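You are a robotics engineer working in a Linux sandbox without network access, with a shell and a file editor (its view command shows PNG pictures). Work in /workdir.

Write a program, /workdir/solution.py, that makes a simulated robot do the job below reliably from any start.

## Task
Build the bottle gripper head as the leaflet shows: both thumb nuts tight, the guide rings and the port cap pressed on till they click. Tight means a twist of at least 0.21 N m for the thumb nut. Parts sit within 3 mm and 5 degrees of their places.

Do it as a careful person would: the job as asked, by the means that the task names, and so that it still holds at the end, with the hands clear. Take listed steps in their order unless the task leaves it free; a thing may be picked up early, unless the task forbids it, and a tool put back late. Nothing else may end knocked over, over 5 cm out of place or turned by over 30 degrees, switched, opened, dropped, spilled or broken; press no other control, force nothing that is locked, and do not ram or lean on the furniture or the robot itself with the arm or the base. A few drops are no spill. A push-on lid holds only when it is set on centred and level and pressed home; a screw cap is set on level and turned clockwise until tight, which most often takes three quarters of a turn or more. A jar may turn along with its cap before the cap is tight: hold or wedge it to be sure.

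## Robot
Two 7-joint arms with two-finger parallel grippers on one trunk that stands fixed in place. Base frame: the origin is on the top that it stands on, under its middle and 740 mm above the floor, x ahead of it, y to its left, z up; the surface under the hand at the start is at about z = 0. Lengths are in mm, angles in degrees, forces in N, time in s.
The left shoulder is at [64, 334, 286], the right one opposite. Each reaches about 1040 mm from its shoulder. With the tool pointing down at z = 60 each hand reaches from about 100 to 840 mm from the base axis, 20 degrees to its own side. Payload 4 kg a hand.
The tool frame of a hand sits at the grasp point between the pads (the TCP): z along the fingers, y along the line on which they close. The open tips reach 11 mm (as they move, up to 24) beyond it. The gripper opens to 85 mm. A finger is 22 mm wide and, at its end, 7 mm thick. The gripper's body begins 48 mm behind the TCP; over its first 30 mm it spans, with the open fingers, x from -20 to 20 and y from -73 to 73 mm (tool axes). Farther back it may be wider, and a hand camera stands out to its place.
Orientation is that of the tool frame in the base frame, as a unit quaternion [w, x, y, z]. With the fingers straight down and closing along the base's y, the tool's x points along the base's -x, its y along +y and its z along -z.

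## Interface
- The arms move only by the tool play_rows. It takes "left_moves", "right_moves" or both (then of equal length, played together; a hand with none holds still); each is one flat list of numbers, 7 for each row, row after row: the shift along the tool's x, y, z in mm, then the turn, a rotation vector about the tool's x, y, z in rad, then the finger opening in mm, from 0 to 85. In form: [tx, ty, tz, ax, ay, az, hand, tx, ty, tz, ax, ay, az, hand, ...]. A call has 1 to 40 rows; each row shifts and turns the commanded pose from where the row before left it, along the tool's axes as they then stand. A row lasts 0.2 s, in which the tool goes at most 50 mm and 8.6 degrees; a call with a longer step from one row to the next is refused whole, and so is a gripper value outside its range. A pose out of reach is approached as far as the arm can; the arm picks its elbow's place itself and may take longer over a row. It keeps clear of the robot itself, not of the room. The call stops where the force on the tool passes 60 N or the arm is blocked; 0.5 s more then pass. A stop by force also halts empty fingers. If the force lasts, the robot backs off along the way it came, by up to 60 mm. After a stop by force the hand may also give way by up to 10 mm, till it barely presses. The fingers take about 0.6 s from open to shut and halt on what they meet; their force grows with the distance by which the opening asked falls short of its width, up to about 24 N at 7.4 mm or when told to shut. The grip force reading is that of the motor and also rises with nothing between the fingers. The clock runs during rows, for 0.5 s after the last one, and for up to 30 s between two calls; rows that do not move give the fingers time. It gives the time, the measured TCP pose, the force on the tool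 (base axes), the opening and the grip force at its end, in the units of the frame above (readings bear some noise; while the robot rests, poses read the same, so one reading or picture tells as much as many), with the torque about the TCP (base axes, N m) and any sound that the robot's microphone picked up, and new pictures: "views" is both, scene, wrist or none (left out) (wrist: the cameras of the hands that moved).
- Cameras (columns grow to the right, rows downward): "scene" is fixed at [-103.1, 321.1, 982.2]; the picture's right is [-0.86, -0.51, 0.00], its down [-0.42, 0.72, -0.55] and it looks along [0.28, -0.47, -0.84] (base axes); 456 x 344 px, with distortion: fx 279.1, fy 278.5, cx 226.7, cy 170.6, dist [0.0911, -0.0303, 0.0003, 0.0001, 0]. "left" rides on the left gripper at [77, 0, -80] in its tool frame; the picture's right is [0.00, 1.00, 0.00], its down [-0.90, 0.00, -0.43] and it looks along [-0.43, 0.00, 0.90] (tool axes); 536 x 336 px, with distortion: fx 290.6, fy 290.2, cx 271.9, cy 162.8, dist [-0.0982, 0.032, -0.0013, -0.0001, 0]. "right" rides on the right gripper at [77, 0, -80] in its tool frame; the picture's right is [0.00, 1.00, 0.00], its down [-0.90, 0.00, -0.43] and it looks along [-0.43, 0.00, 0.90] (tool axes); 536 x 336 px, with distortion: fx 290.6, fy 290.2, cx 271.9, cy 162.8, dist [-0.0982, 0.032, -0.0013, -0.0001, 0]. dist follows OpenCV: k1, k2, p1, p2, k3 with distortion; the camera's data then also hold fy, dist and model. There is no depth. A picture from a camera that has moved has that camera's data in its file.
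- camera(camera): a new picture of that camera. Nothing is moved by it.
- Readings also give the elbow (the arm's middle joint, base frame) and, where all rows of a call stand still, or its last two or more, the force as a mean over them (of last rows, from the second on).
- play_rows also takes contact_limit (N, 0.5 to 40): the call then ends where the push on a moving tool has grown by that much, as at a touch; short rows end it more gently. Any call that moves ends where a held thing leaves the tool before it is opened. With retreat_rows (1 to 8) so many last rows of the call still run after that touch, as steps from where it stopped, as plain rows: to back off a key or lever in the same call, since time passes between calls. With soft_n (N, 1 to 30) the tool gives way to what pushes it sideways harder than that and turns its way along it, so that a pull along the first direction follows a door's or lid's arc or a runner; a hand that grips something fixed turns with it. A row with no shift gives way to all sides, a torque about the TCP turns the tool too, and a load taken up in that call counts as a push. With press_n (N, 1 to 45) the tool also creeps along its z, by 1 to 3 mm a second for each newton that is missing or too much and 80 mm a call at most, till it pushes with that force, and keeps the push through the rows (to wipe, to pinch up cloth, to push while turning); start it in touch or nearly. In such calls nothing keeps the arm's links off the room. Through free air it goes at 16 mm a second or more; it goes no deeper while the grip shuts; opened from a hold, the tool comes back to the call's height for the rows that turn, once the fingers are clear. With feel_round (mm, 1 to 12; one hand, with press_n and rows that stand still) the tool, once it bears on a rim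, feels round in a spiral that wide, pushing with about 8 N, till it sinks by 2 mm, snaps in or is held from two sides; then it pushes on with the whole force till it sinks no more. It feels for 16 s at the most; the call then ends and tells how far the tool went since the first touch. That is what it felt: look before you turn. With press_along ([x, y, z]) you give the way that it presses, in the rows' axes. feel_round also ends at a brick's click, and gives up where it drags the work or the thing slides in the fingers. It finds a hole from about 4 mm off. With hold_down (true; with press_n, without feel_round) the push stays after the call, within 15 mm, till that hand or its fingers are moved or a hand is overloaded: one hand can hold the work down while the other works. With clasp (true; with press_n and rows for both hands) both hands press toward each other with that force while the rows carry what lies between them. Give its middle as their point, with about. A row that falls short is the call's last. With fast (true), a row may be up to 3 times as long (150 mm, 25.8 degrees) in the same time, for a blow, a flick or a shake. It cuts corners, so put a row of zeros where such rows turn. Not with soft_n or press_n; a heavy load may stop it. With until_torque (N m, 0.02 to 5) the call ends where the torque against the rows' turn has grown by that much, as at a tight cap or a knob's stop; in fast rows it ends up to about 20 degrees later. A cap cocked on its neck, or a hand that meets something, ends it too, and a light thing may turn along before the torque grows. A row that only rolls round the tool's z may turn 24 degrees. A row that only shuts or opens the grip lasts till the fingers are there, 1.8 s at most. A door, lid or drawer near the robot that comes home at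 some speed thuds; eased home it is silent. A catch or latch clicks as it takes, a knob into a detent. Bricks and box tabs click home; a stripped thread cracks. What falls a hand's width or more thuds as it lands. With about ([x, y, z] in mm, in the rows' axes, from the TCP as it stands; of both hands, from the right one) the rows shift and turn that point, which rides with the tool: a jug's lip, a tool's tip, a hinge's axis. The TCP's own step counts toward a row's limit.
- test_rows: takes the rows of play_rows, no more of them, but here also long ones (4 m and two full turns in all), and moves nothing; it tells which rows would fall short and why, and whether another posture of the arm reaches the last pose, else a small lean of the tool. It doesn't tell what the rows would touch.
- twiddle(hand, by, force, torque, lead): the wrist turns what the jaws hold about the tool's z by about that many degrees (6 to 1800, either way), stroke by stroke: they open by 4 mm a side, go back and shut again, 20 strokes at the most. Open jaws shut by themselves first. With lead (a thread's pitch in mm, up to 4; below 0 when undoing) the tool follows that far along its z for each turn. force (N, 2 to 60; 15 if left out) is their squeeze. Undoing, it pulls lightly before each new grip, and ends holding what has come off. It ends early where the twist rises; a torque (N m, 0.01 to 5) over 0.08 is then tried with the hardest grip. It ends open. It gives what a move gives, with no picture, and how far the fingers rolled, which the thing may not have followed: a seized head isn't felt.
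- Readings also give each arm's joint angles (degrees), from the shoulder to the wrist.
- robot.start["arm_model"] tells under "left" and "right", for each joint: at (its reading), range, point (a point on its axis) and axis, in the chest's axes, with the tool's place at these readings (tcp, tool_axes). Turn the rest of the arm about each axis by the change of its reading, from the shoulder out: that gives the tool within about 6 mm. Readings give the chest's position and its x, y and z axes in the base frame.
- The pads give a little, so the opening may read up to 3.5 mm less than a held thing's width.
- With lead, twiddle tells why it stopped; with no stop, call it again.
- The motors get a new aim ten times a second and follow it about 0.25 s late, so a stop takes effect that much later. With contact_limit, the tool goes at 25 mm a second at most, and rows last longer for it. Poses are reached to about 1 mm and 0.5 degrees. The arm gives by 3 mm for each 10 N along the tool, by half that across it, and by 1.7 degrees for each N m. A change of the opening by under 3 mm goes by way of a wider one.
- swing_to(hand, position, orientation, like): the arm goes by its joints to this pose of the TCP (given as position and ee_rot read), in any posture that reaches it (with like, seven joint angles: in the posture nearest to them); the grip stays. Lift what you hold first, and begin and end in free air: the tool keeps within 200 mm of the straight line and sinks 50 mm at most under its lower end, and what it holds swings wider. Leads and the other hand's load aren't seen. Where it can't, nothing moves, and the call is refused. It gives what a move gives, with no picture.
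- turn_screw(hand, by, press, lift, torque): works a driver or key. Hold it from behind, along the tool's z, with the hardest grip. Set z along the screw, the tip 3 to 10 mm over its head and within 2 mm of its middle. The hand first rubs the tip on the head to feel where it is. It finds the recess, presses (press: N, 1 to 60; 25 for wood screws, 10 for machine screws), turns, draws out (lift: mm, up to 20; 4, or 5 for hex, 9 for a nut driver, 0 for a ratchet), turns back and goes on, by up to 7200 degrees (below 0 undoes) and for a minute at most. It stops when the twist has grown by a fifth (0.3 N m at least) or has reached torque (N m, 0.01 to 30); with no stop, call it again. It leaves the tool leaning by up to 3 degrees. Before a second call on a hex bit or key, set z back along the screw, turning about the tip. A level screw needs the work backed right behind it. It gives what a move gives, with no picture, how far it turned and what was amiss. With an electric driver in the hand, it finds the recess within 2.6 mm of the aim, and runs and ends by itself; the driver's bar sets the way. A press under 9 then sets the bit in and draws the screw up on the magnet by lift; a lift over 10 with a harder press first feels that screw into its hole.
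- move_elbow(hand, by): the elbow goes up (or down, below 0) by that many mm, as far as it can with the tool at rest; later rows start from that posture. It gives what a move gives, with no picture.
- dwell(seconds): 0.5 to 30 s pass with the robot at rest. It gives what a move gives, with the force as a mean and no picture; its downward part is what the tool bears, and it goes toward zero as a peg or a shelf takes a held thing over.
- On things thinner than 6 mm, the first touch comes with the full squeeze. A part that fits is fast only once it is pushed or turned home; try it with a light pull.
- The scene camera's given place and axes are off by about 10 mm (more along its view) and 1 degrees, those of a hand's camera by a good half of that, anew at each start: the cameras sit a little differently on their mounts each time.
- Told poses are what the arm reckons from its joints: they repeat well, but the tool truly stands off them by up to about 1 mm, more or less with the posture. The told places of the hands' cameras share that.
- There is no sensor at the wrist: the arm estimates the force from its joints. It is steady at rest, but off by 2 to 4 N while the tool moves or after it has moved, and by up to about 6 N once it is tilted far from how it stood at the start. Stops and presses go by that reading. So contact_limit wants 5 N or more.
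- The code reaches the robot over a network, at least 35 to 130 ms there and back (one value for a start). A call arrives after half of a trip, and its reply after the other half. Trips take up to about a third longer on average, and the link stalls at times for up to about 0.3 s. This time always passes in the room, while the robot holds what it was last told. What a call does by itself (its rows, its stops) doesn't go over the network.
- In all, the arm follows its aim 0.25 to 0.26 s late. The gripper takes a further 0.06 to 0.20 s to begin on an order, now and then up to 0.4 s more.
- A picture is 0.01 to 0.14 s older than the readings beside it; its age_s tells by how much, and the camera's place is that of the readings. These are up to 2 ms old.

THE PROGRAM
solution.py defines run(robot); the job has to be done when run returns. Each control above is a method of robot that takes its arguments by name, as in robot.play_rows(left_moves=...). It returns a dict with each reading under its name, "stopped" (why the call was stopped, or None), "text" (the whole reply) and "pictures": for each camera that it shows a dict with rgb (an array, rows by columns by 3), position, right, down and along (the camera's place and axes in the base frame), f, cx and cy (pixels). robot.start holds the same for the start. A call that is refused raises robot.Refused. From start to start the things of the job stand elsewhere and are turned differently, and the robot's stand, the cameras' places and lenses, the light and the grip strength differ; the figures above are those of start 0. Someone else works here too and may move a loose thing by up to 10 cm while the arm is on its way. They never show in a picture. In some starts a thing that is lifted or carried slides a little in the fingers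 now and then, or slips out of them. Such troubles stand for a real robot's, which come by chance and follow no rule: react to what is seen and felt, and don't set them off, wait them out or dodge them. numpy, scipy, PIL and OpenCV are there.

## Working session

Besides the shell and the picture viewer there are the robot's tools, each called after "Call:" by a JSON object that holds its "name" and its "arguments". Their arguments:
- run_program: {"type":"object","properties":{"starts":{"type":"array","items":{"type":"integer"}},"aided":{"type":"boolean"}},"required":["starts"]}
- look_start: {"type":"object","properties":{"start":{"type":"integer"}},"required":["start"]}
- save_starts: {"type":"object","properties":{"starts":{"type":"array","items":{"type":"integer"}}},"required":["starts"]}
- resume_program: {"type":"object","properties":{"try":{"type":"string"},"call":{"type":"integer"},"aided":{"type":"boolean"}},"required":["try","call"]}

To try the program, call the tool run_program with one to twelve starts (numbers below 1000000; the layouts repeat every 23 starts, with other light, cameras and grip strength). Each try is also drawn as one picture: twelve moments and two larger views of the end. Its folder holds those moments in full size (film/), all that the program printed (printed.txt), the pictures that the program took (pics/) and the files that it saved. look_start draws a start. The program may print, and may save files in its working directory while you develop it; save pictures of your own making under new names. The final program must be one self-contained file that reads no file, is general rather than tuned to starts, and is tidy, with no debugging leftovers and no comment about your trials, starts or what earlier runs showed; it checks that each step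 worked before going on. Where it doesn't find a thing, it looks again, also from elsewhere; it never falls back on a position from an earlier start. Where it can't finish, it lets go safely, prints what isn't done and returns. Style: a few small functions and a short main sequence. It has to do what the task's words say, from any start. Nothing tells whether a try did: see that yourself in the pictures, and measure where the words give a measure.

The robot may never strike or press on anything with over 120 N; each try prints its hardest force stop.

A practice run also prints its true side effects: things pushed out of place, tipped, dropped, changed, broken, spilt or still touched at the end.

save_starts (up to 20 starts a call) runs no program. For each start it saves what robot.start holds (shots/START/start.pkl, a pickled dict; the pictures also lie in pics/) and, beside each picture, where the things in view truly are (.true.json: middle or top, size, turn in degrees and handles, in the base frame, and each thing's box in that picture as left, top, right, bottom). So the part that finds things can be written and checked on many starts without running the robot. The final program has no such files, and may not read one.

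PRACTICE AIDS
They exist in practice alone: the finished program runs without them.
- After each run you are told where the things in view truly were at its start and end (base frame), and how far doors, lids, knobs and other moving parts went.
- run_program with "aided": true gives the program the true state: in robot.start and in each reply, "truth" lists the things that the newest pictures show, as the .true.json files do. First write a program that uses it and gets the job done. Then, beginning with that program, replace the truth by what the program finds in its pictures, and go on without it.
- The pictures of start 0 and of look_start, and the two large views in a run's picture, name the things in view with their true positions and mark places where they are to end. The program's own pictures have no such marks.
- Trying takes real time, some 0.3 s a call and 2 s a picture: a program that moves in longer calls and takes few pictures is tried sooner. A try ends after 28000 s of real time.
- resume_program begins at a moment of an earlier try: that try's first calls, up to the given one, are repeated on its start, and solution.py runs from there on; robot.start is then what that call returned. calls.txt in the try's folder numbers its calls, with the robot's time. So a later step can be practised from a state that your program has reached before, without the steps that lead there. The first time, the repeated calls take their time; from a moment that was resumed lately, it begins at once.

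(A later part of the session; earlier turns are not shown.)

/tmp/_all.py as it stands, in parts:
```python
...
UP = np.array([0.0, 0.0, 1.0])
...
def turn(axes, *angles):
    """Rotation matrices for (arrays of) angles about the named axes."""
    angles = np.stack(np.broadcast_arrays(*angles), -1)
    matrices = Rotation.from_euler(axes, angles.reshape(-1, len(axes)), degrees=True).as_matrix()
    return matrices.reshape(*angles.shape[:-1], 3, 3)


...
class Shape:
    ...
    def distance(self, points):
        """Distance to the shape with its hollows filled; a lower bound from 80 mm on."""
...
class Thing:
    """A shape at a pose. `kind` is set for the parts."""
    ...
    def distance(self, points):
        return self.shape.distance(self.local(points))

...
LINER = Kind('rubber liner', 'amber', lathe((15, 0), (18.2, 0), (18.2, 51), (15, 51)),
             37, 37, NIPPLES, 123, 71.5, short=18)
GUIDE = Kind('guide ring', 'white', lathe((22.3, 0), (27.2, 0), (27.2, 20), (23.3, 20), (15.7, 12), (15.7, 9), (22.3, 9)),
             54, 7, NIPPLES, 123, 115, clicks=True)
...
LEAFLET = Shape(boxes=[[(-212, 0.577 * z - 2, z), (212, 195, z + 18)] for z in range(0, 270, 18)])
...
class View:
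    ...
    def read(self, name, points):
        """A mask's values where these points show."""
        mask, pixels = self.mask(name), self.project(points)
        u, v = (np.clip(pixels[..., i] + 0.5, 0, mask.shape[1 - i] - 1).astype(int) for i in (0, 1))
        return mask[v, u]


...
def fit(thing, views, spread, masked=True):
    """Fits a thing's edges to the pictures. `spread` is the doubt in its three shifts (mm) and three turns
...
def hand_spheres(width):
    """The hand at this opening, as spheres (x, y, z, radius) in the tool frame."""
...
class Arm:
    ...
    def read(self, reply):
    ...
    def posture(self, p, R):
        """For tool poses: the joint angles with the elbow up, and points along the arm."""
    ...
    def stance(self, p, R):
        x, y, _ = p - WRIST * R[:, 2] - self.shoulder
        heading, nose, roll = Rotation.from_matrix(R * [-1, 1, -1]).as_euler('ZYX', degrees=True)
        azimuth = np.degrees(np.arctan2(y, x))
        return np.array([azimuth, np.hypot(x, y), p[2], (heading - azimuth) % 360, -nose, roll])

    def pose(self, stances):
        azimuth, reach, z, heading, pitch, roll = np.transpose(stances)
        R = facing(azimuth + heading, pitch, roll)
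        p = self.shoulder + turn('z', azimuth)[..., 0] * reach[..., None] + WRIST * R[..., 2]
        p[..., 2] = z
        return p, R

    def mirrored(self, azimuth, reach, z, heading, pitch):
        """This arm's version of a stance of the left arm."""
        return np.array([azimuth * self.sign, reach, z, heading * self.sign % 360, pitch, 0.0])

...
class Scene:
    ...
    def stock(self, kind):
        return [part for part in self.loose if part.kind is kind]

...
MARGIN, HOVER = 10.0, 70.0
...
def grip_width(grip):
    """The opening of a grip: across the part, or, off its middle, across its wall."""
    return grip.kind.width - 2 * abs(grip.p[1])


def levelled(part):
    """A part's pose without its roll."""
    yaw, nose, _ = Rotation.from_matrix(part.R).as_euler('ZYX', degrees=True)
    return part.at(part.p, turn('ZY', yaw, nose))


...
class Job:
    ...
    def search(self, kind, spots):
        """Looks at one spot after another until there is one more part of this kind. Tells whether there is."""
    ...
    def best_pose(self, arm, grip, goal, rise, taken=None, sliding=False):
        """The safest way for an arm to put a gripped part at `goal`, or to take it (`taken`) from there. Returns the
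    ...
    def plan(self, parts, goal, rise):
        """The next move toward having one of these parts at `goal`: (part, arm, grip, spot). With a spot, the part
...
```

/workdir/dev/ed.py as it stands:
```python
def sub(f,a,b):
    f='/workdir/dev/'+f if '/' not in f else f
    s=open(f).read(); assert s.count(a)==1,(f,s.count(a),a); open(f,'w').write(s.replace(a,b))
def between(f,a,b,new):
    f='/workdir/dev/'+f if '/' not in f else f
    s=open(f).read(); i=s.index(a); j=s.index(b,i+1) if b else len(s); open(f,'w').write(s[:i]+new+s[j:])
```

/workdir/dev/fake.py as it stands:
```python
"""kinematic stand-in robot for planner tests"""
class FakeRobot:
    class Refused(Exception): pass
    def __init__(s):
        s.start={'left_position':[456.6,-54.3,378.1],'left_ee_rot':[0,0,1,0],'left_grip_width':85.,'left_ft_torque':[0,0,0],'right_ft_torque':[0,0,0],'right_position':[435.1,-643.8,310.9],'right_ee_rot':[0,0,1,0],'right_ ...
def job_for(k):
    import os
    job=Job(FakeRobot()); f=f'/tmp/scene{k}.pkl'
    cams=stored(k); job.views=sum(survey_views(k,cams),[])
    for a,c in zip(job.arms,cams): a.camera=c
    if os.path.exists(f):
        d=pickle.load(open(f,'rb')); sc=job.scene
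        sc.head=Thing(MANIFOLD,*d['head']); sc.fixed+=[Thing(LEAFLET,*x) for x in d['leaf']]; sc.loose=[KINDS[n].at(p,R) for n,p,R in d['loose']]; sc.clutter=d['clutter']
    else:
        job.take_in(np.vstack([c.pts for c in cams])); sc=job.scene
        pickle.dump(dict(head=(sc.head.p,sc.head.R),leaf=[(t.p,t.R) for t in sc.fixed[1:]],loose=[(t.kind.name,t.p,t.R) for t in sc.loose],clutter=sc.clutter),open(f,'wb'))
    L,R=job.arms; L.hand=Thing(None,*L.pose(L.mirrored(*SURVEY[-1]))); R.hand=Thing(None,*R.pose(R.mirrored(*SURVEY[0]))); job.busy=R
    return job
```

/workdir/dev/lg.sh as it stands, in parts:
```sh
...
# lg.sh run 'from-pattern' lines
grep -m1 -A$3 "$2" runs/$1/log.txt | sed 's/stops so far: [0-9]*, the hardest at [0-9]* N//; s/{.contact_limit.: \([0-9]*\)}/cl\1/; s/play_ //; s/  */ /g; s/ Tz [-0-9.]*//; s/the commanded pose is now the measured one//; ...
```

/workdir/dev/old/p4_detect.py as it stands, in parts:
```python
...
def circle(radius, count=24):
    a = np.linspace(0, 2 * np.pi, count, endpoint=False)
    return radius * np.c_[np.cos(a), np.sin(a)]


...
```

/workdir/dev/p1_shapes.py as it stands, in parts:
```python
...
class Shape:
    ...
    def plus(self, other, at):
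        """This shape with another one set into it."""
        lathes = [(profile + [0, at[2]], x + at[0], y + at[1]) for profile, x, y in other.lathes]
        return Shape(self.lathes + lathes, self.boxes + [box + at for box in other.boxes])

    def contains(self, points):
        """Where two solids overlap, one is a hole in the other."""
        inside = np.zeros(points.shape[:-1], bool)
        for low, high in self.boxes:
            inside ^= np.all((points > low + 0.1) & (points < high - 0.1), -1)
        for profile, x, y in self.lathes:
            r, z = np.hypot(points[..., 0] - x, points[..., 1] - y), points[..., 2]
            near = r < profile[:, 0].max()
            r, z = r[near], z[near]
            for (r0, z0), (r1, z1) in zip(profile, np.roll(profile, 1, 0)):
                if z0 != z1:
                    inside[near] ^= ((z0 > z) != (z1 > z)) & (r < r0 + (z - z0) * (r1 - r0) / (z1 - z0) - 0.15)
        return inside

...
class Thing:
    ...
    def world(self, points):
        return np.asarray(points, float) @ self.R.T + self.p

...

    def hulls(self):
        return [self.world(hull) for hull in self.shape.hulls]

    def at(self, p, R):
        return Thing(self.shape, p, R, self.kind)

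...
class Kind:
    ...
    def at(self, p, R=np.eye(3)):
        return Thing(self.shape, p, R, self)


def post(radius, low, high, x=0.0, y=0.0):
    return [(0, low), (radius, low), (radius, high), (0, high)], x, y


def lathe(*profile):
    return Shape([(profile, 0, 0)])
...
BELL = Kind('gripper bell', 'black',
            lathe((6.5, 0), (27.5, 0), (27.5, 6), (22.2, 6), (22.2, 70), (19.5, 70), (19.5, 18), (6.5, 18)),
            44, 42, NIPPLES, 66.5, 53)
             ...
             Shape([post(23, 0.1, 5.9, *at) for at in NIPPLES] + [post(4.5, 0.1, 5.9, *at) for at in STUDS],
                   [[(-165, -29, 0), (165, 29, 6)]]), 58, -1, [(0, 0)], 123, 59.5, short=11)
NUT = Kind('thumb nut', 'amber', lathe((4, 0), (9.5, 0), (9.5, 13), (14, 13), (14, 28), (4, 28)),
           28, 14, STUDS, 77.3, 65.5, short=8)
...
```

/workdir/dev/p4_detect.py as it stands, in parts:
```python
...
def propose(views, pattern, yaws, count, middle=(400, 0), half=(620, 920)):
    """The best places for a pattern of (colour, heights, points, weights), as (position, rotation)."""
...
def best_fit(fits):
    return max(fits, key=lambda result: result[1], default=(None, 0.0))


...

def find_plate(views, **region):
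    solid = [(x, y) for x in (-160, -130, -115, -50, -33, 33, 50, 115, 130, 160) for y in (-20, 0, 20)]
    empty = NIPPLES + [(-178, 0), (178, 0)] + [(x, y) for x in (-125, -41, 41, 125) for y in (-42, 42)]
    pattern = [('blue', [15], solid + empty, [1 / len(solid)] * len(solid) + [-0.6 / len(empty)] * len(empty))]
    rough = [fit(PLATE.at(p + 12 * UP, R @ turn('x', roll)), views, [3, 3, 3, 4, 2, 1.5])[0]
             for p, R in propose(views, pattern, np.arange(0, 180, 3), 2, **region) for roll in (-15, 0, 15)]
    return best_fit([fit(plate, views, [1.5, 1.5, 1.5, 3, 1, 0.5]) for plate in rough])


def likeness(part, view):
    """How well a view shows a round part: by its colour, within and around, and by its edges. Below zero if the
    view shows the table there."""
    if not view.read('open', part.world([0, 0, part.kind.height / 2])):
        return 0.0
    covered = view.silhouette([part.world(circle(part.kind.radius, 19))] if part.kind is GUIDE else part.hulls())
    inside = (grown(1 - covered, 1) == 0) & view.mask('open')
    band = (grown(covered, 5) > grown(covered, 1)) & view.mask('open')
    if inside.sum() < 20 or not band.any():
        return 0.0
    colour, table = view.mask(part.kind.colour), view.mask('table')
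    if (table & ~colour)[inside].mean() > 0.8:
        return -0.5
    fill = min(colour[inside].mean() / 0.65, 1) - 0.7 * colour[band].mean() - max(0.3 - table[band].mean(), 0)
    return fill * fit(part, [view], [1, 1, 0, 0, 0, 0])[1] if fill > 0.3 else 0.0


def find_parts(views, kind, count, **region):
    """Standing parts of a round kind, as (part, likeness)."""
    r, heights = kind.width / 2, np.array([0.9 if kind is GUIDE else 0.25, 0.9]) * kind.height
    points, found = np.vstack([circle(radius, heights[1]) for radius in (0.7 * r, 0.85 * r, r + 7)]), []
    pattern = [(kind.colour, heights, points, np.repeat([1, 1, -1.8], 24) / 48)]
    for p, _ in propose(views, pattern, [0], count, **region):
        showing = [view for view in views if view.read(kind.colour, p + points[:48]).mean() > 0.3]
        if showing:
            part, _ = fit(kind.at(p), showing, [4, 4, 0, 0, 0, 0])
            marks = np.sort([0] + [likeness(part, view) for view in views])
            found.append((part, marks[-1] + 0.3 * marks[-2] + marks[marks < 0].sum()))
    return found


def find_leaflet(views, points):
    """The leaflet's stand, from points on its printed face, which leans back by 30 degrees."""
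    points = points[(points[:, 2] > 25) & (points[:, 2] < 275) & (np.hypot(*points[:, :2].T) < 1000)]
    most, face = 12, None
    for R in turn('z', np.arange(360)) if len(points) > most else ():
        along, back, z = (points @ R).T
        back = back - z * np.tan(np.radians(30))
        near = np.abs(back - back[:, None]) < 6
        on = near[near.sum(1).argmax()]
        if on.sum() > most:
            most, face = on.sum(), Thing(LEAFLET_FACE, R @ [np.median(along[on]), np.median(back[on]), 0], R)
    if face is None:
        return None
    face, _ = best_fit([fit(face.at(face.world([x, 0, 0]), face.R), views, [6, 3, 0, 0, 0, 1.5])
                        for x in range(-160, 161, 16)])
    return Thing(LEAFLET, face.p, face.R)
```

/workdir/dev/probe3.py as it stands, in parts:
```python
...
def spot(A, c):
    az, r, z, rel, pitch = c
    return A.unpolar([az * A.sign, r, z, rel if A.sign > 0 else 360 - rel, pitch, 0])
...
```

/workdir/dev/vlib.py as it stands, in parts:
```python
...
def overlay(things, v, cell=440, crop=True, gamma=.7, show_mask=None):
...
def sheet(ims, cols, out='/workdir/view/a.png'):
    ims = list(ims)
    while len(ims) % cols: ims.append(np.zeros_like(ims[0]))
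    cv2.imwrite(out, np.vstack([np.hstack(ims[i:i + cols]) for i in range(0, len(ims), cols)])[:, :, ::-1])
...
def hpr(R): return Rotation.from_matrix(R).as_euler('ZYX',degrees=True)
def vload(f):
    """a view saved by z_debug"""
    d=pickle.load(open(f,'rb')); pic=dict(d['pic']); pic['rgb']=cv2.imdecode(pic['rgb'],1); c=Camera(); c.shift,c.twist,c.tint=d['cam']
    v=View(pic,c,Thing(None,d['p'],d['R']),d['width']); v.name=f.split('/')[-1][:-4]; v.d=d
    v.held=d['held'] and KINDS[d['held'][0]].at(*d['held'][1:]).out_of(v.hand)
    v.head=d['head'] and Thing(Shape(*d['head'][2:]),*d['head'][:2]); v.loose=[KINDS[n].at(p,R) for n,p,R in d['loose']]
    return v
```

```bash
cd /workdir && grep -n -B14 -A4 -m1 "joint 1 at its end" runs/023_start7/log.txt | sed 's/stops so far: [0-9]*, the hardest at [0-9]* N//; s/  */ /g' | cut -c1-260; echo; grep -h "out of reach\|fell short\|REFUSED" runs/02[13]_start*/log.txt | grep -o "(row [0-9]*: [^;]*" | sed 's/row [0-9]*//' | sort | uniq -c; for d in runs/02[13]_start*; do echo $d $(grep -c "out of reach" $d/log.txt) $(grep -o "j3 -\?[0-9]*" $d/log.txt | awk '{print $2}' | sort -n | sed -n '1p;$p' | tr '\n' ' '); done; grep -B8 -m1 "no free way" runs/023_start9/log.txt | sed 's/  */ /g' | cut -c1-220;  sed -n 486,520p runs/023_start5/log.txt | sed 's/  */ /g' | cut -c1-200
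```

```text
579-1089.0 INSERT (right, [ 82.5 0. 115. ])
580-1091.5 #457 r play_ 9 [332.2 38.5 209.2] [-170. 21.7 -0.4] w 54.7 F [-0.6 0.5 1.1] Tz 0.04 j3 -128 
581-1091.5 picture v055 #458 insert
582-1091.5 fit in check_grip <guide ring [317.1 36.1 179.3] [40. -0.3 0.2]> moved [ 0.4 -0.3 0.7] [-0.6 0. 0. ] share 0.72
583-1091.5 fit in measure_head <thing [399.8 35.7 0. ] [179.9 0. 0. ]> moved [0.1 0.1 0. ] [0. 0. 0.] share 0.49
584-1092.9 #459 r play_ 1 [332.2 38.2 181.8] [-170. 21.7 -0.2] w 54.7 F [-1.2 -0.8 1.8] Tz 0.01 j3 -129 
585-1093.7 #460 r play_ 1 [332.8 38.4 157.3] [-170.3 21.7 0.5] w 54.7 F [-1.7 -0.1 0. ] Tz 0.02 j3 -129 
586-1094.5 #461 r play_ 1 [332.3 38.4 156.8] [-170.3 22.2 -0.4] w 54.7 F [-0.3 -0.4 -0.8] Tz -0.13 j3 -129 
587-1096.2 #462 r play_ 4 {'contact_limit': 8} [332.3 38.7 145.2] [-169.9 21.8 -0.1] w 54.7 F [ 0.3 -1. 2.1] Tz -0.08 j3 -129 STOP heard: snap
588-1097.8 #463 r play_ 3 [332.3 38.8 145.2] [-169.9 21.8 -0.1] w 64.8 F [ 0.3 -1. 1.4] Tz -0.11 j3 -129 
589-1098.9 #464 r play_ 3 [332.2 38.2 215.4] [-170. 21.6 0.1] w 64.8 F [-0.4 0.1 -0.1] Tz -0.07 j3 -126 
590-1098.9 MOUNT (port cap, [ 0 -62 34])
591-1098.9 plan -> (<port cap [ 96.8 -127.5 0. ] [0. 0. 0.]>, left, <port cap [ 0. 0. 34.8] [180. 0. 180.]>, None) cpu 0.7
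592-1098.9 PICK (<port cap [ 96.8 -127.5 0. ] [0. 0. 0.]>, left, <port cap [ 0. 0. 34.8] [180. 0. 180.]>)
593:1104.2 #465 r play_ 28 [ 364.7 -567.4 342.9] [127.3 8.1 0. ] w 64.8 F [-1.3 1. -0.2] Tz -0.02 j3 -86 right hand out of reach, approached as far as the arm can: row 18 (row 18: joint 1 at its end (1 is at the shoulder); short by 5.0 mm and 1.0 degrees)
594-1104.9 #466 r play_ 9 [ 344.7 -576.3 348.2] [125.4 7. 0.5] w 64.8 F [-2. -0.8 0.5] Tz -0.09 j3 -86 right hand out of reach, approached as far as the arm can: row 1 (row 1: joint 1 at its end (1 is at the shoulder); short by 14.0 mm and 2.0 degrees)
595-1104.9 TROUBLE in pick the right arm fell short of its way
596-1104.9 plan -> (<port cap [ 96.8 -127.5 0. ] [0. 0. 0.]>, left, <port cap [ 0. 0. 34.8] [180. 0. 180.]>, None) cpu 0.7
597-1104.9 PICK (<port cap [ 96.8 -127.5 0. ] [0. 0. 0.]>, left, <port cap [ 0. 0. 34.8] [180. 0. 180.]>)

     16 (: joint 1 at its end (1 is at the shoulder)
      2 (: the arm would meet the other arm
runs/021_start0 0 -49 47
runs/021_start11 0 -100 56
runs/021_start13 0 -67 81
runs/021_start16 0 -56 48
runs/021_start2 0 -54 49
runs/021_start22 0 -75 48
runs/021_start4 0 -56 54
runs/021_start7 0 -79 48
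runs/021_start8 0 -58 49
runs/021_start9 0 -88 50
runs/023_start0 0 -76 48
runs/023_start11 0 -100 47
runs/023_start16 0 -56 47
runs/023_start2 0 -55 70
runs/023_start22 0 -87 53
runs/023_start4 0 -70 53
runs/023_start5 0 -104 52
runs/023_start7 16 -132 53
runs/023_start8 2 -150 107
runs/023_start9 0 -90 49
1037.7 #482 l play_ 4 {'contact_limit': 8} [268. 280.4 145.5] [149.8 21.9 0.3] w 54.8 F [-0.6 -0.8 2.1] Tz -0.17 j3 -17 STOP heard: snap
1039.8 #483 l play_ 3 [268.1 280.7 146.3] [149.6 22. 1. ] w 64.8 F [-0.3 -2.2 1.2] Tz -0.22 j3 -17 
1040.9 #484 l play_ 3 [267.6 279.9 216.8] [149.6 21.8 0.8] w 64.8 F [ 0. -2.4 -0.4] Tz -0.18 j3 -18 
1040.9 MOUNT (guide ring, [ 82.5 0. 115. ])
1040.9 plan -> (<guide ring [199.7 244.3 0. ] [0. 0. 0.]>, right, <guide ring [-1. 19.2 33.3] [180. 7. 180.]>, None) cpu 24.9
1040.9 PICK (<guide ring [199.7 244.3 0. ] [0. 0. 0.]>, right, <guide ring [-1. 19.2 33.3] [180. 7. 180.]>)
1070.9 #485 l play_ 17 [ 63.3 689.5 402. ] [-90.2 -0.3 -0.2] w 64.8 F [ 0.4 -1. 1.9] Tz -0.14 j3 37 
1071.8 #486 l play_ 1 [ 60.1 690.2 399.4] [-90.1 -0.2 -0.1] w 64.8 F [ 0.6 -0.6 2.2] Tz -0.14 j3 37 
1071.8 TROUBLE in route the right arm has no free way
 879.9 TROUBLE in route the left arm has no free way
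 879.9 TROUBLE in pick the left arm has no free way
 879.9 plan -> (<rubber liner [ 55.9 -194. 0. ] [0. 0. 0.]>, left, <rubber liner [14.4 0. 60.7] [180. -14. 180.]>, None) cpu 0.4
 879.9 PICK (<rubber liner [ 55.9 -194. 0. ] [0. 0. 0.]>, left, <rubber liner [14.4 0. 60.7] [180. -14. 180.]>)
 879.9 TROUBLE in route the left arm has no free way
 879.9 TROUBLE in pick the left arm has no free way
 879.9 plan -> (<rubber liner [ 55.9 -194. 0. ] [0. 0. 0.]>, left, <rubber liner [14.4 0. 60.7] [180. -14. 180.]>, None) cpu 0.4
 879.9 PICK (<rubber liner [ 55.9 -194. 0. ] [0. 0. 0.]>, left, <rubber liner [14.4 0. 60.7] [180. -14. 180.]>)
 879.9 TROUBLE in route the left arm has no free way
 879.9 TROUBLE in pick the left arm has no free way
 879.9 plan -> (<rubber liner [ 55.9 -194. 0. ] [0. 0. 0.]>, left, <rubber liner [14.4 0. 60.7] [180. -14. 180.]>, None) cpu 0.4
 879.9 PICK (<rubber liner [ 55.9 -194. 0. ] [0. 0. 0.]>, left, <rubber liner [14.4 0. 60.7] [180. -14. 180.]>)
 879.9 TROUBLE in route the left arm has no free way
 879.9 TROUBLE in pick the left arm has no free way
 879.9 plan -> (<rubber liner [ 55.9 -194. 0. ] [0. 0. 0.]>, left, <rubber liner [14.4 0. 60.7] [180. -14. 180.]>, None) cpu 0.4
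 879.9 PICK (<rubber liner [ 55.9 -194. 0. ] [0. 0. 0.]>, left, <rubber liner [14.4 0. 60.7] [180. -14. 180.]>)
 879.9 TROUBLE in route the left arm has no free way
 879.9 TROUBLE in pick the left arm has no free way
 879.9 plan -> (<rubber liner [ 55.9 -194. 0. ] [0. 0. 0.]>, left, <rubber liner [ 8.1 0. 61.1] [180. -7. 180.]>, None) cpu 0.4
 879.9 PICK (<rubber liner [ 55.9 -194. 0. ] [0. 0. 0.]>, left, <rubber liner [ 8.1 0. 61.1] [180. -7. 180.]>)
 903.6 #397 l play_ 19 [ 51.9 -194.7 131.1] [-130.4 7. 0.1] w 85.2 F [-0.1 -1.2 -0.1] Tz 0.05 j3 -30 
 904.4 #398 l play_ 1 [ 56.4 -194.7 131.2] [-129.8 7.1 -0. ] w 85.2 F [-0.5 -1.2 -0.8] Tz -0.02 j3 -30 
 904.4 picture v041 #399 pick
 904.4 fit in confirm <rubber liner [ 55.9 -194. 0. ] [0. 0. 0.]> moved [0.6 0.3 0. ] [0. 0. 0.] share 0.69
 906.2 #400 l play_ 3 [ 56.3 -194.7 131.2] [-129.9 7.1 0.1] w 47.3 F [-0.2 -1.1 -0.9] Tz -0.01 j3 -30 
 908.1 #401 l play_ 1 {'contact_limit': 10} [ 55.1 -193. 96.7] [-129.8 7. 0. ] w 47.3 F [-0.8 -1.4 0.1] Tz 0.23 j3 -28 
 910.1 #402 l play_ 1 {'contact_limit': 8} [ 56.4 -194.1 61.6] [-130.4 6.6 -0.2] w 47.3 F [ 0.1 -1.3 0.1] Tz 0.18 j3 -26 
 911.7 #403 l play_ 3 [ 56.6 -194.2 62. ] [-130.3 6.7 -0.2] w 36.0 F [ 0.4 -1.6 -0.1] Tz 0.16 j3 -26 
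 913.0 #404 l play_ 3 [ 56.6 -194.5 132.1] [-129.9 7.1 0.1] w 36.0 F [ 1. -0.7 0. ] Tz 0.02 j3 -30 
 913.0 INSERT (left, [82.5 0. 71.5])
 917.0 #405 l play_ 16 [214.1 168.4 238.8] [129.6 6.8 -0.4] w 36.0 F [ 0.7 0.2 -0.2] Tz 0.11 j3 -96 
 917.0 picture v042 #406 insert
 917.0 fit in check_grip <rubber liner [214.6 168.4 176.8] [-100.1 0.1 0.1]> moved [ 0.2 -0.6 1.4] [-1. -0.1 0. ] share 0.72
 917.0 fit in measure_head <thing [214.9 250.1 0. ] [-90. 0. 0.]> moved [ 0.1 -0.1 0. ] [0. 0. 0.] share 0.81
 918.4 #407 l play_ 1 [214.5 167.6 215.2] [129.6 6.6 0. ] w 36.0 F [-0.3 0. 0.4] Tz 0.27 j3 -90 
```

View /workdir/runs/023_start7/film.png

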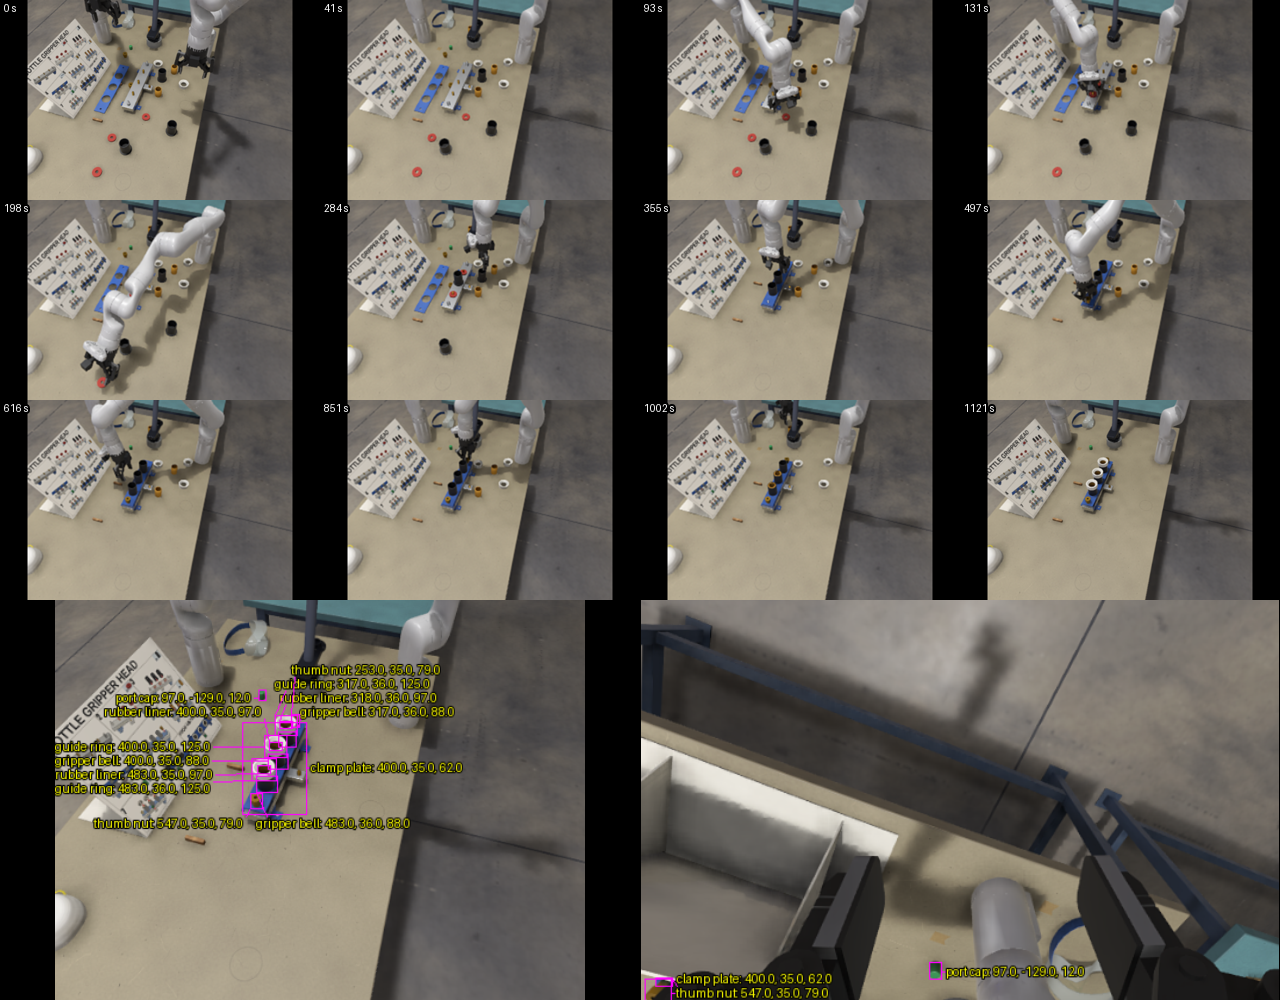

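```bash
cd /workdir && grep -B3 -A3 "other arm" runs/023_start8/log.txt | sed 's/  */ /g' | cut -c1-260; cat >> dev/fake.py <<'E'
def job_at(run, n):
    """the scene as it was at a saved picture"""
    k=int(run.split('start')[1])%23; job=job_for(k); v=vload(f'/workdir/runs/{run}/v{n:03d}.pkl'); sc=job.scene
    sc.head,sc.loose=v.head,v.loose; sc.fixed[1:]=[Thing(LEAFLET,*x) for x in v.d['fixed']]
    for a in job.arms: a.hand=Thing(None,*a.pose(a.mirrored(90,360,400,180,0)))
    job.busy=job.arms[v.d['side']=='right']; job.busy.hand=v.hand
    return job,v
def why(sc,arm,p,R,opening,load=None):
    hand=hand_spheres(opening); c=p+hand[:,:3]@R.T; j,l=arm.posture(p[None],R[None])
    names=['head','trunk','mast','leaf'][:2+len(sc.fixed)]+[t.kind.name for t in sc.loose]
    g=[(n,round(float((t.distance(c)-hand[:,3]).min()),1)) for n,t in zip(names,[sc.head,arm.trunk,*sc.fixed,*sc.loose])]
    return [x for x in g if x[1]<6],'links',[round(float(t.distance(l).min()-50)) for t in sc.fixed],'j',j[0].round()
E
grep picture runs/023_start9/log.txt | tail -2; python3 - <<'E'
exec(open('dev/vlib.py').read()); exec(open('dev/fake.py').read())
for run,n,kind,seat in (('023_start5',40,LINER,2),('023_start9',len(glob.glob('runs/023_start9/v*.pkl')),GUIDE,2)):
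    job,v=job_at(run,n); sc=job.scene; seat=kind.seats[seat]
    print(run,sc.head.p,[(t.kind.name,t.p[:2].round()) for t in sc.loose])
    t=time.time(); part,arm,grip,spot=job.plan(sc.stock(kind),job.seat(kind,seat),kind.entry-seat[2]-kind.short+55); print(time.time()-t,arm.side,spot and spot.p)
    c,h,wi,wo=job.best_pose(arm,grip,levelled(part),HOVER,part,True); print(c,h.p,arm.stance(h.p,h.R),wi,wo)
    for z in (0,40,70,100,140,185,250,320):
        print(z,why(sc,arm,h.p+wi+z*UP,h.R,85 if z>60 else grip_width(grip)+10))
E
```

```text
1649.9 picture v211 #710 search
1653.6 #711 l play_ 10 [631.1 508. 232.1] [160.1 -9.7 0.3] w 85.1 F [-1.2 -1.5 -0.5] Tz 0.2 j3 -92 
1653.6 picture v212 #712 search
1664.2 #713 l play_ 38 [ -99.4 -344.2 243.9] [ 69.8 -19.7 -0.1] w 85.1 F [-1.1 0.2 0.9] Tz 0.14 j3 -74 left hand out of reach, approached as far as the arm can: row 37 (row 37: the arm would meet the other arm; short by 41.0 mm and 6.0 degrees)
1665.1 #714 l play_ 3 [ -98.7 -347.9 242.9] [ 70.3 -20.2 -0. ] w 85.1 F [-1.5 0.7 1.1] Tz 0.15 j3 -74 left hand out of reach, approached as far as the arm can: row 1 (row 1: the arm would meet the other arm; short by 24.0 mm and 3.0 degrees)
1675.1 #715 l play_ 40 [192.6 741.3 386.5] [-133. -2.4 0.4] w 85.1 F [ 0.9 -1.2 0.8] Tz 0.08 j3 -95 
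1675.8 #716 l play_ 1 [194.7 741.5 383.5] [-133. -2.3 -0.2] w 85.1 F [-0.7 1.2 0.9] Tz 0.02 j3 -95 
1677.8 #717 l play_ 7 [ 60.1 689.4 400.1] [-89.7 0.2 -0.3] w 85.1 F [-0.1 2.9 -0.5] Tz 0.13 j3 -93 
1017.6    picture v047 #470 pick
1032.8    picture v048 #478 insert
023_start5 [214.78 250.4    0.  ] [('port cap', array([ 250., -151.])), ('guide ring', array([ 262., -239.])), ('guide ring', array([353.,  98.])), ('rubber liner', array([  56., -194.])), ('guide ring', array([ 41., 183.]))]
0.38559865951538086 left None
0.7967790670019316 [  56.48 -193.67   62.43] [-82.8  490.04  62.43 292.8   14.     0.  ] [0. 0. 0.] [0. 0. 0.]
0 ([('rubber liner', 5.0)], 'links', [62, 276], 'j', array([ 83.,  42.,   0.,  96., -21.,  38., -96.]))
40 ([], 'links', [75, 277], 'j', array([ 83.,  38.,   0.,  95., -19.,  43., -99.]))
70 ([('trunk', -0.2)], 'links', [85, 277], 'j', array([  83.,   35.,    0.,   93.,  -18.,   47., -101.]))
100 ([('trunk', -0.2)], 'links', [93, 278], 'j', array([  83.,   33.,    0.,   91.,  -17.,   52., -103.]))
140 ([('trunk', -0.2)], 'links', [40, 278], 'j', array([  83.,   30.,    0.,   88.,  -15.,   58., -105.]))
185 ([('trunk', -0.2)], 'links', [55, 279], 'j', array([  83.,   28.,    0.,   83.,  -14.,   65., -107.]))
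250 ([('trunk', -0.2)], 'links', [69, 308], 'j', array([  83.,   25.,    0.,   74.,  -13.,   75., -110.]))
320 ([('trunk', -0.2)], 'links', [72, 310], 'j', array([  83.,   25.,    0.,   62.,  -13.,   87., -113.]))
023_start9 [265.22 199.51   0.  ] [('port cap', array([312., 192.])), ('guide ring', array([200., 244.]))]
20.121681928634644 right None
2.056250550188535 [180.57 248.    33.19] [ 78.78 553.08  33.19 171.22  -7.     0.  ] [0. 0. 0.] [0. 0. 0.]
0 ([('head', 5.4), ('trunk', 4.7), ('guide ring', -12.1)], 'links', [40, 277], 'j', array([ 79.,  50.,   0.,  83.,   2.,  40., -10.]))
40 ([('head', 0.9), ('trunk', 4.7)], 'links', [40, 278], 'j', array([ 79.,  47.,   0.,  82.,   2.,  45., -10.]))
70 ([('head', -2.0), ('trunk', -3.4)], 'links', [36, 279], 'j', array([ 79.,  44.,   0.,  80.,   1.,  49., -10.]))
100 ([('trunk', -3.4)], 'links', [33, 279], 'j', array([ 79.,  42.,   0.,  78.,   1.,  53., -10.]))
140 ([('trunk', -3.4)], 'links', [31, 280], 'j', array([79., 39.,  0., 75.,  1., 59., -9.]))
185 ([('trunk', -3.4)], 'links', [30, 280], 'j', array([79., 37.,  0., 71.,  1., 65., -9.]))
250 ([('trunk', -3.4)], 'links', [88, 283], 'j', array([79., 35.,  0., 62.,  1., 76., -9.]))
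320 ([('trunk', -3.4)], 'links', [88, 315], 'j', array([79., 35.,  0., 50.,  1., 88., -9.]))
```

```bash
cd /workdir && for r in 021_start11 023_start8; do grep -B9 -A14 -m1 "slipped" runs/$r/log.txt | sed 's/stops so far: [0-9]*, the hardest at [0-9]* N//; s/  */ /g' | cut -c1-230; echo; done; grep -h "fit in check_grip" runs/02[13]_start*/log.txt | python3 -c "
import sys,re,numpy as np
for l in sys.stdin:
    m=re.search(r'<(\w+ \w+).*moved \[(.*?)\] \[(.*?)\] share (.*)',l); a=np.array(m[2].split(),float); b=np.array(m[3].split(),float)
    if abs(a).max()>2 or abs(b).max()>3 or float(m[4])<.45: print(m[1],a,b,m[4])
"
```

```text
 191.2 PICK (<gripper bell [120.5 481.8 0. ] [0. 0. 0.]>, left, <gripper bell [21.9 0. 63.4] [180. -22. 180.]>)
 197.2 #99 l play_ 24 [120.7 484.3 135. ] [-109.9 22.4 0.1] w 85.2 F [ 0.3 -1.7 -0.6] Tz 0.0 j3 28 
 197.2 picture v025 #100 pick
 197.2 fit in confirm <gripper bell [120.5 481.8 0. ] [0. 0. 0.]> moved [-0. -0.1 0. ] [0. 0. 0.] share 0.63
 199.1 #101 l play_ 3 [120.2 484.3 135.5] [-110. 22.2 0.1] w 54.5 F [ 1.9 -2.7 -1.2] Tz -0.15 j3 28 
 201.1 #102 l play_ 1 {'contact_limit': 10} [121.6 485. 101.7] [-110. 22.3 0. ] w 54.5 F [ 0.2 1.7 -2.3] Tz 0.13 j3 26 
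 203.1 #103 l play_ 1 {'contact_limit': 8} [121.6 485.3 67.5] [-109.8 22.1 -0.3] w 54.5 F [ 0.2 -2.1 -0.1] Tz -0.02 j3 24 
 204.7 #104 l play_ 3 [121.5 485.1 67.4] [-109.9 21.8 -0.1] w 44.8 F [ 0.6 -3.1 -0.5] Tz -0.06 j3 24 
 206.8 #105 l play_ 3 [121.9 484.8 137.4] [-109.8 22. -0.2] w 0.0 F [-0.4 -1.2 -2.2] Tz -0.24 j3 28 STOP stopped in row 3 (left hand): the held thing left the tool; the commanded pose is now the measured one
 206.8 TROUBLE in pick a gripper bell slipped out of the fingers
 206.8 SEARCH (gripper bell, ([121.9 484.8 137.4], [121.9 484.8 137.4], [121.9 484.8 137.4]))
 210.2 #106 l play_ 14 [ 27.5 518.9 211.4] [-19.8 20.1 -0. ] w 84.8 F [ 2. -1.9 -0.7] Tz -0.11 j3 56 
 210.2 picture v026 #107 search
 210.2 search -> True cpu 0.3
 210.2 plan -> (<gripper bell [ 92.4 480.7 0. ] [0. 0. 0.]>, left, <gripper bell [21.9 0. 63.4] [180. -22. 180.]>, None) cpu 0.6
 210.2 PICK (<gripper bell [ 92.4 480.7 0. ] [0. 0. 0.]>, left, <gripper bell [21.9 0. 63.4] [180. -22. 180.]>)
 214.4 #108 l play_ 13 [ 92.2 483.5 136.8] [-100.2 22.2 -0.1] w 84.8 F [ 0.4 -1.1 -1.9] Tz -0.03 j3 34 
 214.4 picture v027 #109 pick
 214.4 fit in confirm <gripper bell [ 92.4 480.7 0. ] [0. 0. 0.]> moved [-1.6 0.8 0. ] [0. 0. 0.] share 0.64
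 216.2 #110 l play_ 3 [ 92.2 483.7 137.1] [-100.3 22. -0.1] w 54.0 F [ 0.6 -0.8 -1.4] Tz -0.13 j3 34 
 218.2 #111 l play_ 1 {'contact_limit': 10} [ 91.2 484.4 102.4] [-99.8 21.9 -0.1] w 54.0 F [ 0.5 -1.2 -0.4] Tz 0.11 j3 32 
 220.2 #112 l play_ 1 {'contact_limit': 8} [ 91.9 485.3 66.5] [-99.8 21.9 -0.1] w 54.0 F [ 0.2 0.1 -1.8] Tz -0.02 j3 28 
 221.6 #113 l play_ 3 [ 91.9 485. 66.4] [-99.8 21.9 -0.1] w 44.4 F [ 0.3 -0.9 -1.2] Tz -0.05 j3 28 
 222.8 #114 l play_ 3 [ 90.8 486.1 138.2] [-100.2 21.9 -0. ] w 44.4 F [ 1.3 -1.9 -2.8] Tz -0.28 j3 34 

 711.0 #308 r play_ 31 [ 677.4 -134.1 103.5] [140.1 -0.1 0.6] w 85.1 F [-0.3 1.6 1.8] Tz 0.03 j3 -64 
 712.5 #309 r play_ 1 [ 677.3 -133.6 107.1] [140.1 -0. 0.1] w 85.1 F [-0.2 0.7 0.4] Tz -0.03 j3 -65 
 712.5 picture v053 #310 pick
 712.5 fit in confirm <thumb nut [ 678. -133. 0.] [0. 0. 0.]> moved [ 0.2 -0.8 0. ] [0. 0. 0.] share 0.74
 714.3 #311 r play_ 3 [ 677.2 -133.6 107.1] [140.1 -0. 0.1] w 37.6 F [-0.2 0.7 0.5] Tz 0.0 j3 -65 
 716.9 #312 r play_ 1 {'contact_limit': 10} [ 678.3 -133.5 74.5] [140.1 0.1 -0.3] w 37.6 F [-1.1 -0.1 0.3] Tz -0.08 j3 -63 
 718.9 #313 r play_ 1 {'contact_limit': 8} [ 678.1 -133.5 38.4] [140.1 -0. 0.1] w 37.6 F [-1.8 0. 1.1] Tz 0.06 j3 -62 
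 720.3 #314 r play_ 3 [ 678.2 -133.7 38.4] [140.1 -0. 0.1] w 27.9 F [-1.4 -0.6 0.9] Tz 0.09 j3 -62 
 722.6 #315 r play_ 3 [ 678. -133.3 107.8] [139.7 -0.1 -0. ] w 0.0 F [-1.2 0.4 0.1] Tz 0.04 j3 -65 STOP stopped in row 3 (right hand): the held thing left the tool; the commanded pose is now the measured one
 722.6 TROUBLE in pick a thumb nut slipped out of the fingers
 722.6 SEARCH (thumb nut, ([ 678. -133.3 107.8], [ 678. -133.3 107.8], [ 678. -133.3 107.8]))
 724.8 #316 r play_ 8 [ 659.1 -133.5 233.8] [179.8 -10.1 -0. ] w 84.7 F [-1.5 0.2 -0.3] Tz -0.15 j3 -73 
 724.8 picture v054 #317 search
 726.0 #318 r play_ 1 [ 659.1 -133.3 233.6] [-179.8 -10. 0. ] w 84.7 F [-2.6 0.1 -0.2] Tz -0.08 j3 -73 
 726.0 picture v055 #319 search
 728.4 #320 r play_ 3 [ 659.8 -138.8 235. ] [-160.3 -9.8 -0.2] w 84.7 F [-1.2 -0.3 1.2] Tz -0.03 j3 -78 
 728.4 picture v056 #321 search
 728.4 search -> True cpu 1.3
 728.4 plan -> (<thumb nut [ 670.1 -150.6 0. ] [0. 0. 0.]>, right, <thumb nut [ 0. 0. 38.4] [180. 0. 180.]>, None) cpu 0.5
 728.4 PICK (<thumb nut [ 670.1 -150.6 0. ] [0. 0. 0.]>, right, <thumb nut [ 0. 0. 38.4] [180. 0. 180.]>)
 731.1 #322 r play_ 5 [ 670.6 -151. 107.8] [-139.9 0.1 -0. ] w 84.7 F [-1.2 0.7 1.1] Tz 0.06 j3 -75 
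 731.1 picture v057 #323 pick
 731.1 fit in confirm <thumb nut [ 670.1 -150.6 0. ] [0. 0. 0.]> moved [-0.7 1.7 0. ] [0. 0. 0.] share 0.40
 733.1 #324 r play_ 3 [ 670.7 -151.2 107.9] [-140. -0. 0.] w 38.1 F [-1.3 0.6 1.8] Tz 0.11 j3 -75 

buffer ring [-0.3 -0.3  2.4] [ 0.1  0.5 -0. ] 1.00
gripper bell [-1.5  0.4  2.3] [-0.1  2.3  0. ] 0.62
gripper bell [-1.2 -2.1 -0.6] [ 0.5  0.1 -0. ] 0.65
gripper bell [-0.3  0.2  2.2] [-0.9  2.1 -0. ] 0.63
gripper bell [-1.4 -3.  -1.1] [ 0.4  0.2 -0. ] 0.70
buffer ring [ 0.5 -0.9 -2.4] [-0.1 -2.7 -0. ] 0.98
thumb nut [ 1.8 -0.3 -2.5] [ 1.   1.4 -0. ] 0.48
gripper bell [-0.6  0.   2.2] [1.1 2.  0. ] 0.59
```

```bash
cd /workdir && cp -r dev /tmp/dev_023 && python3 - <<'E'
exec(open('dev/ed.py').read())
# shapes
sub('p1_shapes.py','''    def contains(self, points):''','''    def amid(self, other, at):
        """This shape as it shows when it is set into another one."""
        shape, whole = copy.copy(self), other.plus(self, at)
        shape.contains = lambda points: whole.contains(points + at)
        return shape

    def contains(self, points):''')
sub('p1_shapes.py','''        return Thing(self.shape, p, R, self)

''','''        return Thing(self.shape, p, R, self)

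    def lying(self, p, yaw):
        """A round part on its side over the spot p. A bell leans from its flange down to its rim."""
        foot = p + self.radius * UP - turn('z', yaw)[:, 0] * self.height / 2
        return self.at(foot, turn('ZY', yaw, 95 if self is BELL else 90))

''')
sub('p1_shapes.py','''    def hulls(self):''','''    def stands(self):
        return self.R[2, 2] > 0.5

    def hulls(self):''')
sub('p1_shapes.py',"58, -1, [(0, 0)]","58, 0.7, [(0, 0)]")
# detect
sub('p4_detect.py','''    return best_fit([fit(plate, views, [1.5, 1.5, 1.5, 3, 1, 0.5]) for plate in rough])
''','''    return best_fit([fit_plate(plate, views, [1.5, 1.5, 1.5, 3, 1, 0.5]) for plate in rough])


def fit_plate(plate, views, spread):
    """Fits the plate; where a corner comes out near the table, it lies on it."""
    plate, share = fit(plate, views, spread)
    lowest = plate.hulls()[0][:, 2].min()
    return plate.at(plate.p - lowest * (lowest < 5) * UP, plate.R), share


def fit_round(part, views, shift):
    """Fits a round part that stands or lies on something level."""
    return fit(part, views, [shift, shift, 0, 0, 0, 0] if part.stands() else [0, shift, shift, 2.5 * shift, 0, 0])
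''')
sub('p4_detect.py',"fill * fit(part, [view], [1, 1, 0, 0, 0, 0])[1]","fill * fit_round(part, [view], 1)[1]")
between('p4_detect.py','def find_parts','def find_leaflet','''def find_parts(views, kind, count, lying=False, **region):
    """Round parts of a kind that stand on the table, or lie on it, as (part, likeness)."""
    r, heights = kind.width / 2, np.array([0.9 if kind is GUIDE else 0.25, 0.9]) * kind.height
    radii, found = (0.7 * r, 0.85 * r, r + 7), []
    if lying:
        heights, radii = [r], (0.5 * r, 0.9 * r, 0.6 * kind.height + 7)
    points = np.vstack([circle(radius, heights[-1]) for radius in radii])
    pattern = [(kind.colour, heights, points, np.repeat([1, 1, -1.8], 24) / 48)]
    for p, _ in propose(views, pattern, [0], count, **region):
        showing = [view for view in views if view.read(kind.colour, p + points[:48]).mean() > 0.3]
        guesses = [kind.lying(p, yaw) for yaw in range(0, 360, 20)] if lying else [kind.at(p)]
        for guess in guesses if showing else ():
            part, _ = fit_round(guess, showing, 4)
            marks = np.sort([0] + [likeness(part, view) for view in views])
            found.append((part, marks[-1] + 0.3 * marks[-2] + marks[marks < 0].sum()))
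    return found


''')
sub('p4_detect.py',"def find_plate(views, **region):","def find_plate(views):")
sub('p4_detect.py',"np.arange(0, 180, 3), 2, **region)","np.arange(0, 180, 3), 2)")
E
python3 - <<'E'
exec(open('dev/vlib.py').read())
ims=[]
for n in range(54,66):
    v=vload(f'runs/023_start8/v{n:03d}.pkl')
    tr=[(o['centre'],o.get('tilt'),o['yaw']) for o in v.d['truth'] if o['name']=='thumb nut' and o['centre'][2]<30]
    if not tr: continue
    t=time.time(); out=[]
    for kind in (NUT,LINER):
      for ly in (False,True):
        f=sorted(find_parts([v],kind,3,ly,middle=(670,-140),half=(300,300)),key=lambda h:-h[1])
        out.append([(p.world([0,0,kind.height/2]).round(),hpr(p.R@turn('y',-90))[0].round() if ly else '',round(s,2)) for p,s in f[:2]])
        if f and ly and kind is NUT: ims.append(overlay([f[0][0]],v,300))
    print(n,v.d['tag'],tr,'%.1f'%(time.time()-t)); [print('    ',o) for o in out]
sheet(ims[:12],4)
E
```

```text
54 search [([668.0, -147.0, 14.0], 90, 133.0)] 1.9
     [(array([ 671., -151.,   14.]), '', np.float64(0.52)), (array([658.,  28.,  14.]), '', np.float64(0.24))]
     [(array([ 668., -149.,   14.]), np.float64(-137.0), np.float64(0.73)), (array([ 668., -149.,   14.]), np.float64(-136.0), np.float64(0.72))]
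     [(array([594., 134.,  26.]), '', np.float64(1.0)), (array([663.,  13.,  26.]), '', np.float64(0.98))]
     [(array([599., 141.,  18.]), np.float64(-152.0), np.float64(0.54)), (array([592., 141.,  18.]), np.float64(-71.0), np.float64(0.53))]
55 search [([668.0, -147.0, 14.0], 90, 133.0)] 2.1
     [(array([ 668., -148.,   14.]), '', np.float64(0.51)), (array([655.,  31.,  14.]), '', np.float64(0.29))]
     [(array([ 667., -149.,   14.]), np.float64(-138.0), np.float64(0.71)), (array([ 668., -149.,   14.]), np.float64(-133.0), np.float64(0.7))]
     [(array([663.,  13.,  26.]), '', np.float64(1.0)), (array([594., 134.,  26.]), '', np.float64(1.0))]
     [(array([603., 134.,  18.]), np.float64(28.0), np.float64(0.6)), (array([589., 126.,  18.]), np.float64(-159.0), np.float64(0.54))]
56 search [([668.0, -147.0, 14.0], 90, 133.0)] 2.1
     [(array([ 670., -151.,   14.]), '', np.float64(0.65)), (array([597., 120.,  14.]), '', np.float64(0.3))]
     [(array([ 669., -148.,   14.]), np.float64(-135.0), np.float64(0.69)), (array([ 667., -148.,   14.]), np.float64(130.0), np.float64(0.6))]
     [(array([662.,  13.,  26.]), '', np.float64(0.98)), (array([ 674., -153.,   26.]), '', np.float64(0.35))]
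     [(array([604., 131.,  18.]), np.float64(-150.0), np.float64(0.58)), (array([587., 132.,  18.]), np.float64(21.0), np.float64(0.49))]
57 pick [([668.0, -147.0, 14.0], 90, 133.0)] 0.7
     [(array([ 673., -147.,   14.]), '', np.float64(0.41))]
     [(array([ 668., -148.,   14.]), np.float64(-137.0), np.float64(0.63)), (array([ 669., -148.,   14.]), np.float64(-133.0), np.float64(0.62))]
     [(array([ 688., -149.,   26.]), '', np.float64(0.0)), (array([ 688., -149.,   26.]), '', np.float64(0.0))]
     [(array([ 668., -156.,   18.]), np.float64(-147.0), np.float64(0.14)), (array([ 666., -143.,   18.]), np.float64(147.0), np.float64(0.13))]
58 search [([667.0, -147.0, 14.0], 90, 130.0)] 0.9
     [(array([ 664., -152.,   14.]), '', np.float64(0.42))]
     [(array([ 668., -147.,   14.]), np.float64(-141.0), np.float64(0.61)), (array([ 669., -147.,   14.]), np.float64(-135.0), np.float64(0.59))]
     []
     [(array([ 667., -161.,   18.]), np.float64(43.0), np.float64(0.14)), (array([ 678., -155.,   18.]), np.float64(-51.0), np.float64(0.11))]
59 search [([667.0, -147.0, 14.0], 90, 130.0)] 1.9
     [(array([ 669., -150.,   14.]), '', np.float64(0.54)), (array([659.,  30.,  14.]), '', np.float64(0.28))]
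     [(array([ 667., -148.,   14.]), np.float64(-140.0), np.float64(0.8)), (array([ 667., -148.,   14.]), np.float64(-143.0), np.float64(0.78))]
     [(array([662.,  13.,  26.]), '', np.float64(1.0)), (array([ 682., -153.,   26.]), '', np.float64(0.25))]
     [(array([662.,  13.,  18.]), np.float64(109.0), np.float64(0.53)), (array([662.,  13.,  18.]), np.float64(-72.0), np.float64(0.52))]
60 search [([667.0, -147.0, 14.0], 90, 130.0)] 2.2
     [(array([601., 120.,  14.]), '', np.float64(0.32)), (array([871.,  39.,  14.]), '', np.float64(0.29))]
     [(array([ 668., -147.,   14.]), np.float64(-141.0), np.float64(0.82)), (array([601., 119.,  14.]), np.float64(10.0), np.float64(0.48))]
     [(array([663.,  11.,  26.]), '', np.float64(0.73)), (array([596., 131.,  26.]), '', np.float64(0.71))]
     [(array([665.,  49.,  18.]), np.float64(10.0), np.float64(0.45)), (array([653.,  49.,  18.]), np.float64(-177.0), np.float64(0.44))]
61 search [([667.0, -147.0, 14.0], 90, 130.0)] 2.0
     [(array([668.,  32.,  14.]), '', np.float64(0.29)), (array([592., 128.,  14.]), '', np.float64(0.22))]
     [(array([665.,   6.,  14.]), np.float64(-16.0), np.float64(0.45)), (array([659.,   7.,  14.]), np.float64(-174.0), np.float64(0.43))]
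     [(array([663.,  13.,  26.]), '', np.float64(0.99)), (array([597., 124.,  26.]), '', np.float64(0.35))]
     [(array([602., 133.,  18.]), np.float64(14.0), np.float64(0.61)), (array([656.,  17.,  18.]), np.float64(168.0), np.float64(0.55))]
62 search [([667.0, -147.0, 14.0], 90, 130.0)] 1.8
     [(array([ 671., -152.,   14.]), '', np.float64(0.51)), (array([667.,   3.,  14.]), '', np.float64(0.22))]
     [(array([ 667., -147.,   14.]), np.float64(-141.0), np.float64(0.72)), (array([ 667., -148.,   14.]), np.float64(-136.0), np.float64(0.67))]
     [(array([594., 134.,  26.]), '', np.float64(1.0)), (array([662.,  13.,  26.]), '', np.float64(0.97))]
     [(array([668.,  20.,  18.]), np.float64(17.0), np.float64(0.61)), (array([668.,  19.,  18.]), np.float64(-163.0), np.float64(0.6))]
63 search [([667.0, -147.0, 14.0], 90, 130.0)] 2.0
     [(array([ 659., -143.,   14.]), '', np.float64(0.46)), (array([ 653., -147.,   14.]), '', np.float64(0.29))]
     [(array([ 667., -147.,   14.]), np.float64(-138.0), np.float64(0.62)), (array([ 665., -144.,   14.]), np.float64(-124.0), np.float64(0.61))]
     [(array([656.,  13.,  26.]), '', np.float64(0.47)), (array([636.,  13.,  26.]), '', np.float64(0.31))]
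     [(array([664.,   5.,  18.]), np.float64(89.0), np.float64(0.53)), (array([661.,   5.,  18.]), np.float64(-91.0), np.float64(0.5))]
64 search [([667.0, -147.0, 14.0], 90, 130.0)] 1.0
     [(array([ 655., -147.,   14.]), '', np.float64(0.5))]
     [(array([ 667., -146.,   14.]), np.float64(-139.0), np.float64(0.79)), (array([ 667., -146.,   14.]), np.float64(-143.0), np.float64(0.69))]
     []
     [(array([ 661., -134.,   18.]), np.float64(51.0), np.float64(0.27)), (array([ 661., -134.,   18.]), np.float64(-129.0), np.float64(0.27))]
65 search [([667.0, -147.0, 14.0], 90, 130.0)] 0.0
     []
     []
     []
     []
```

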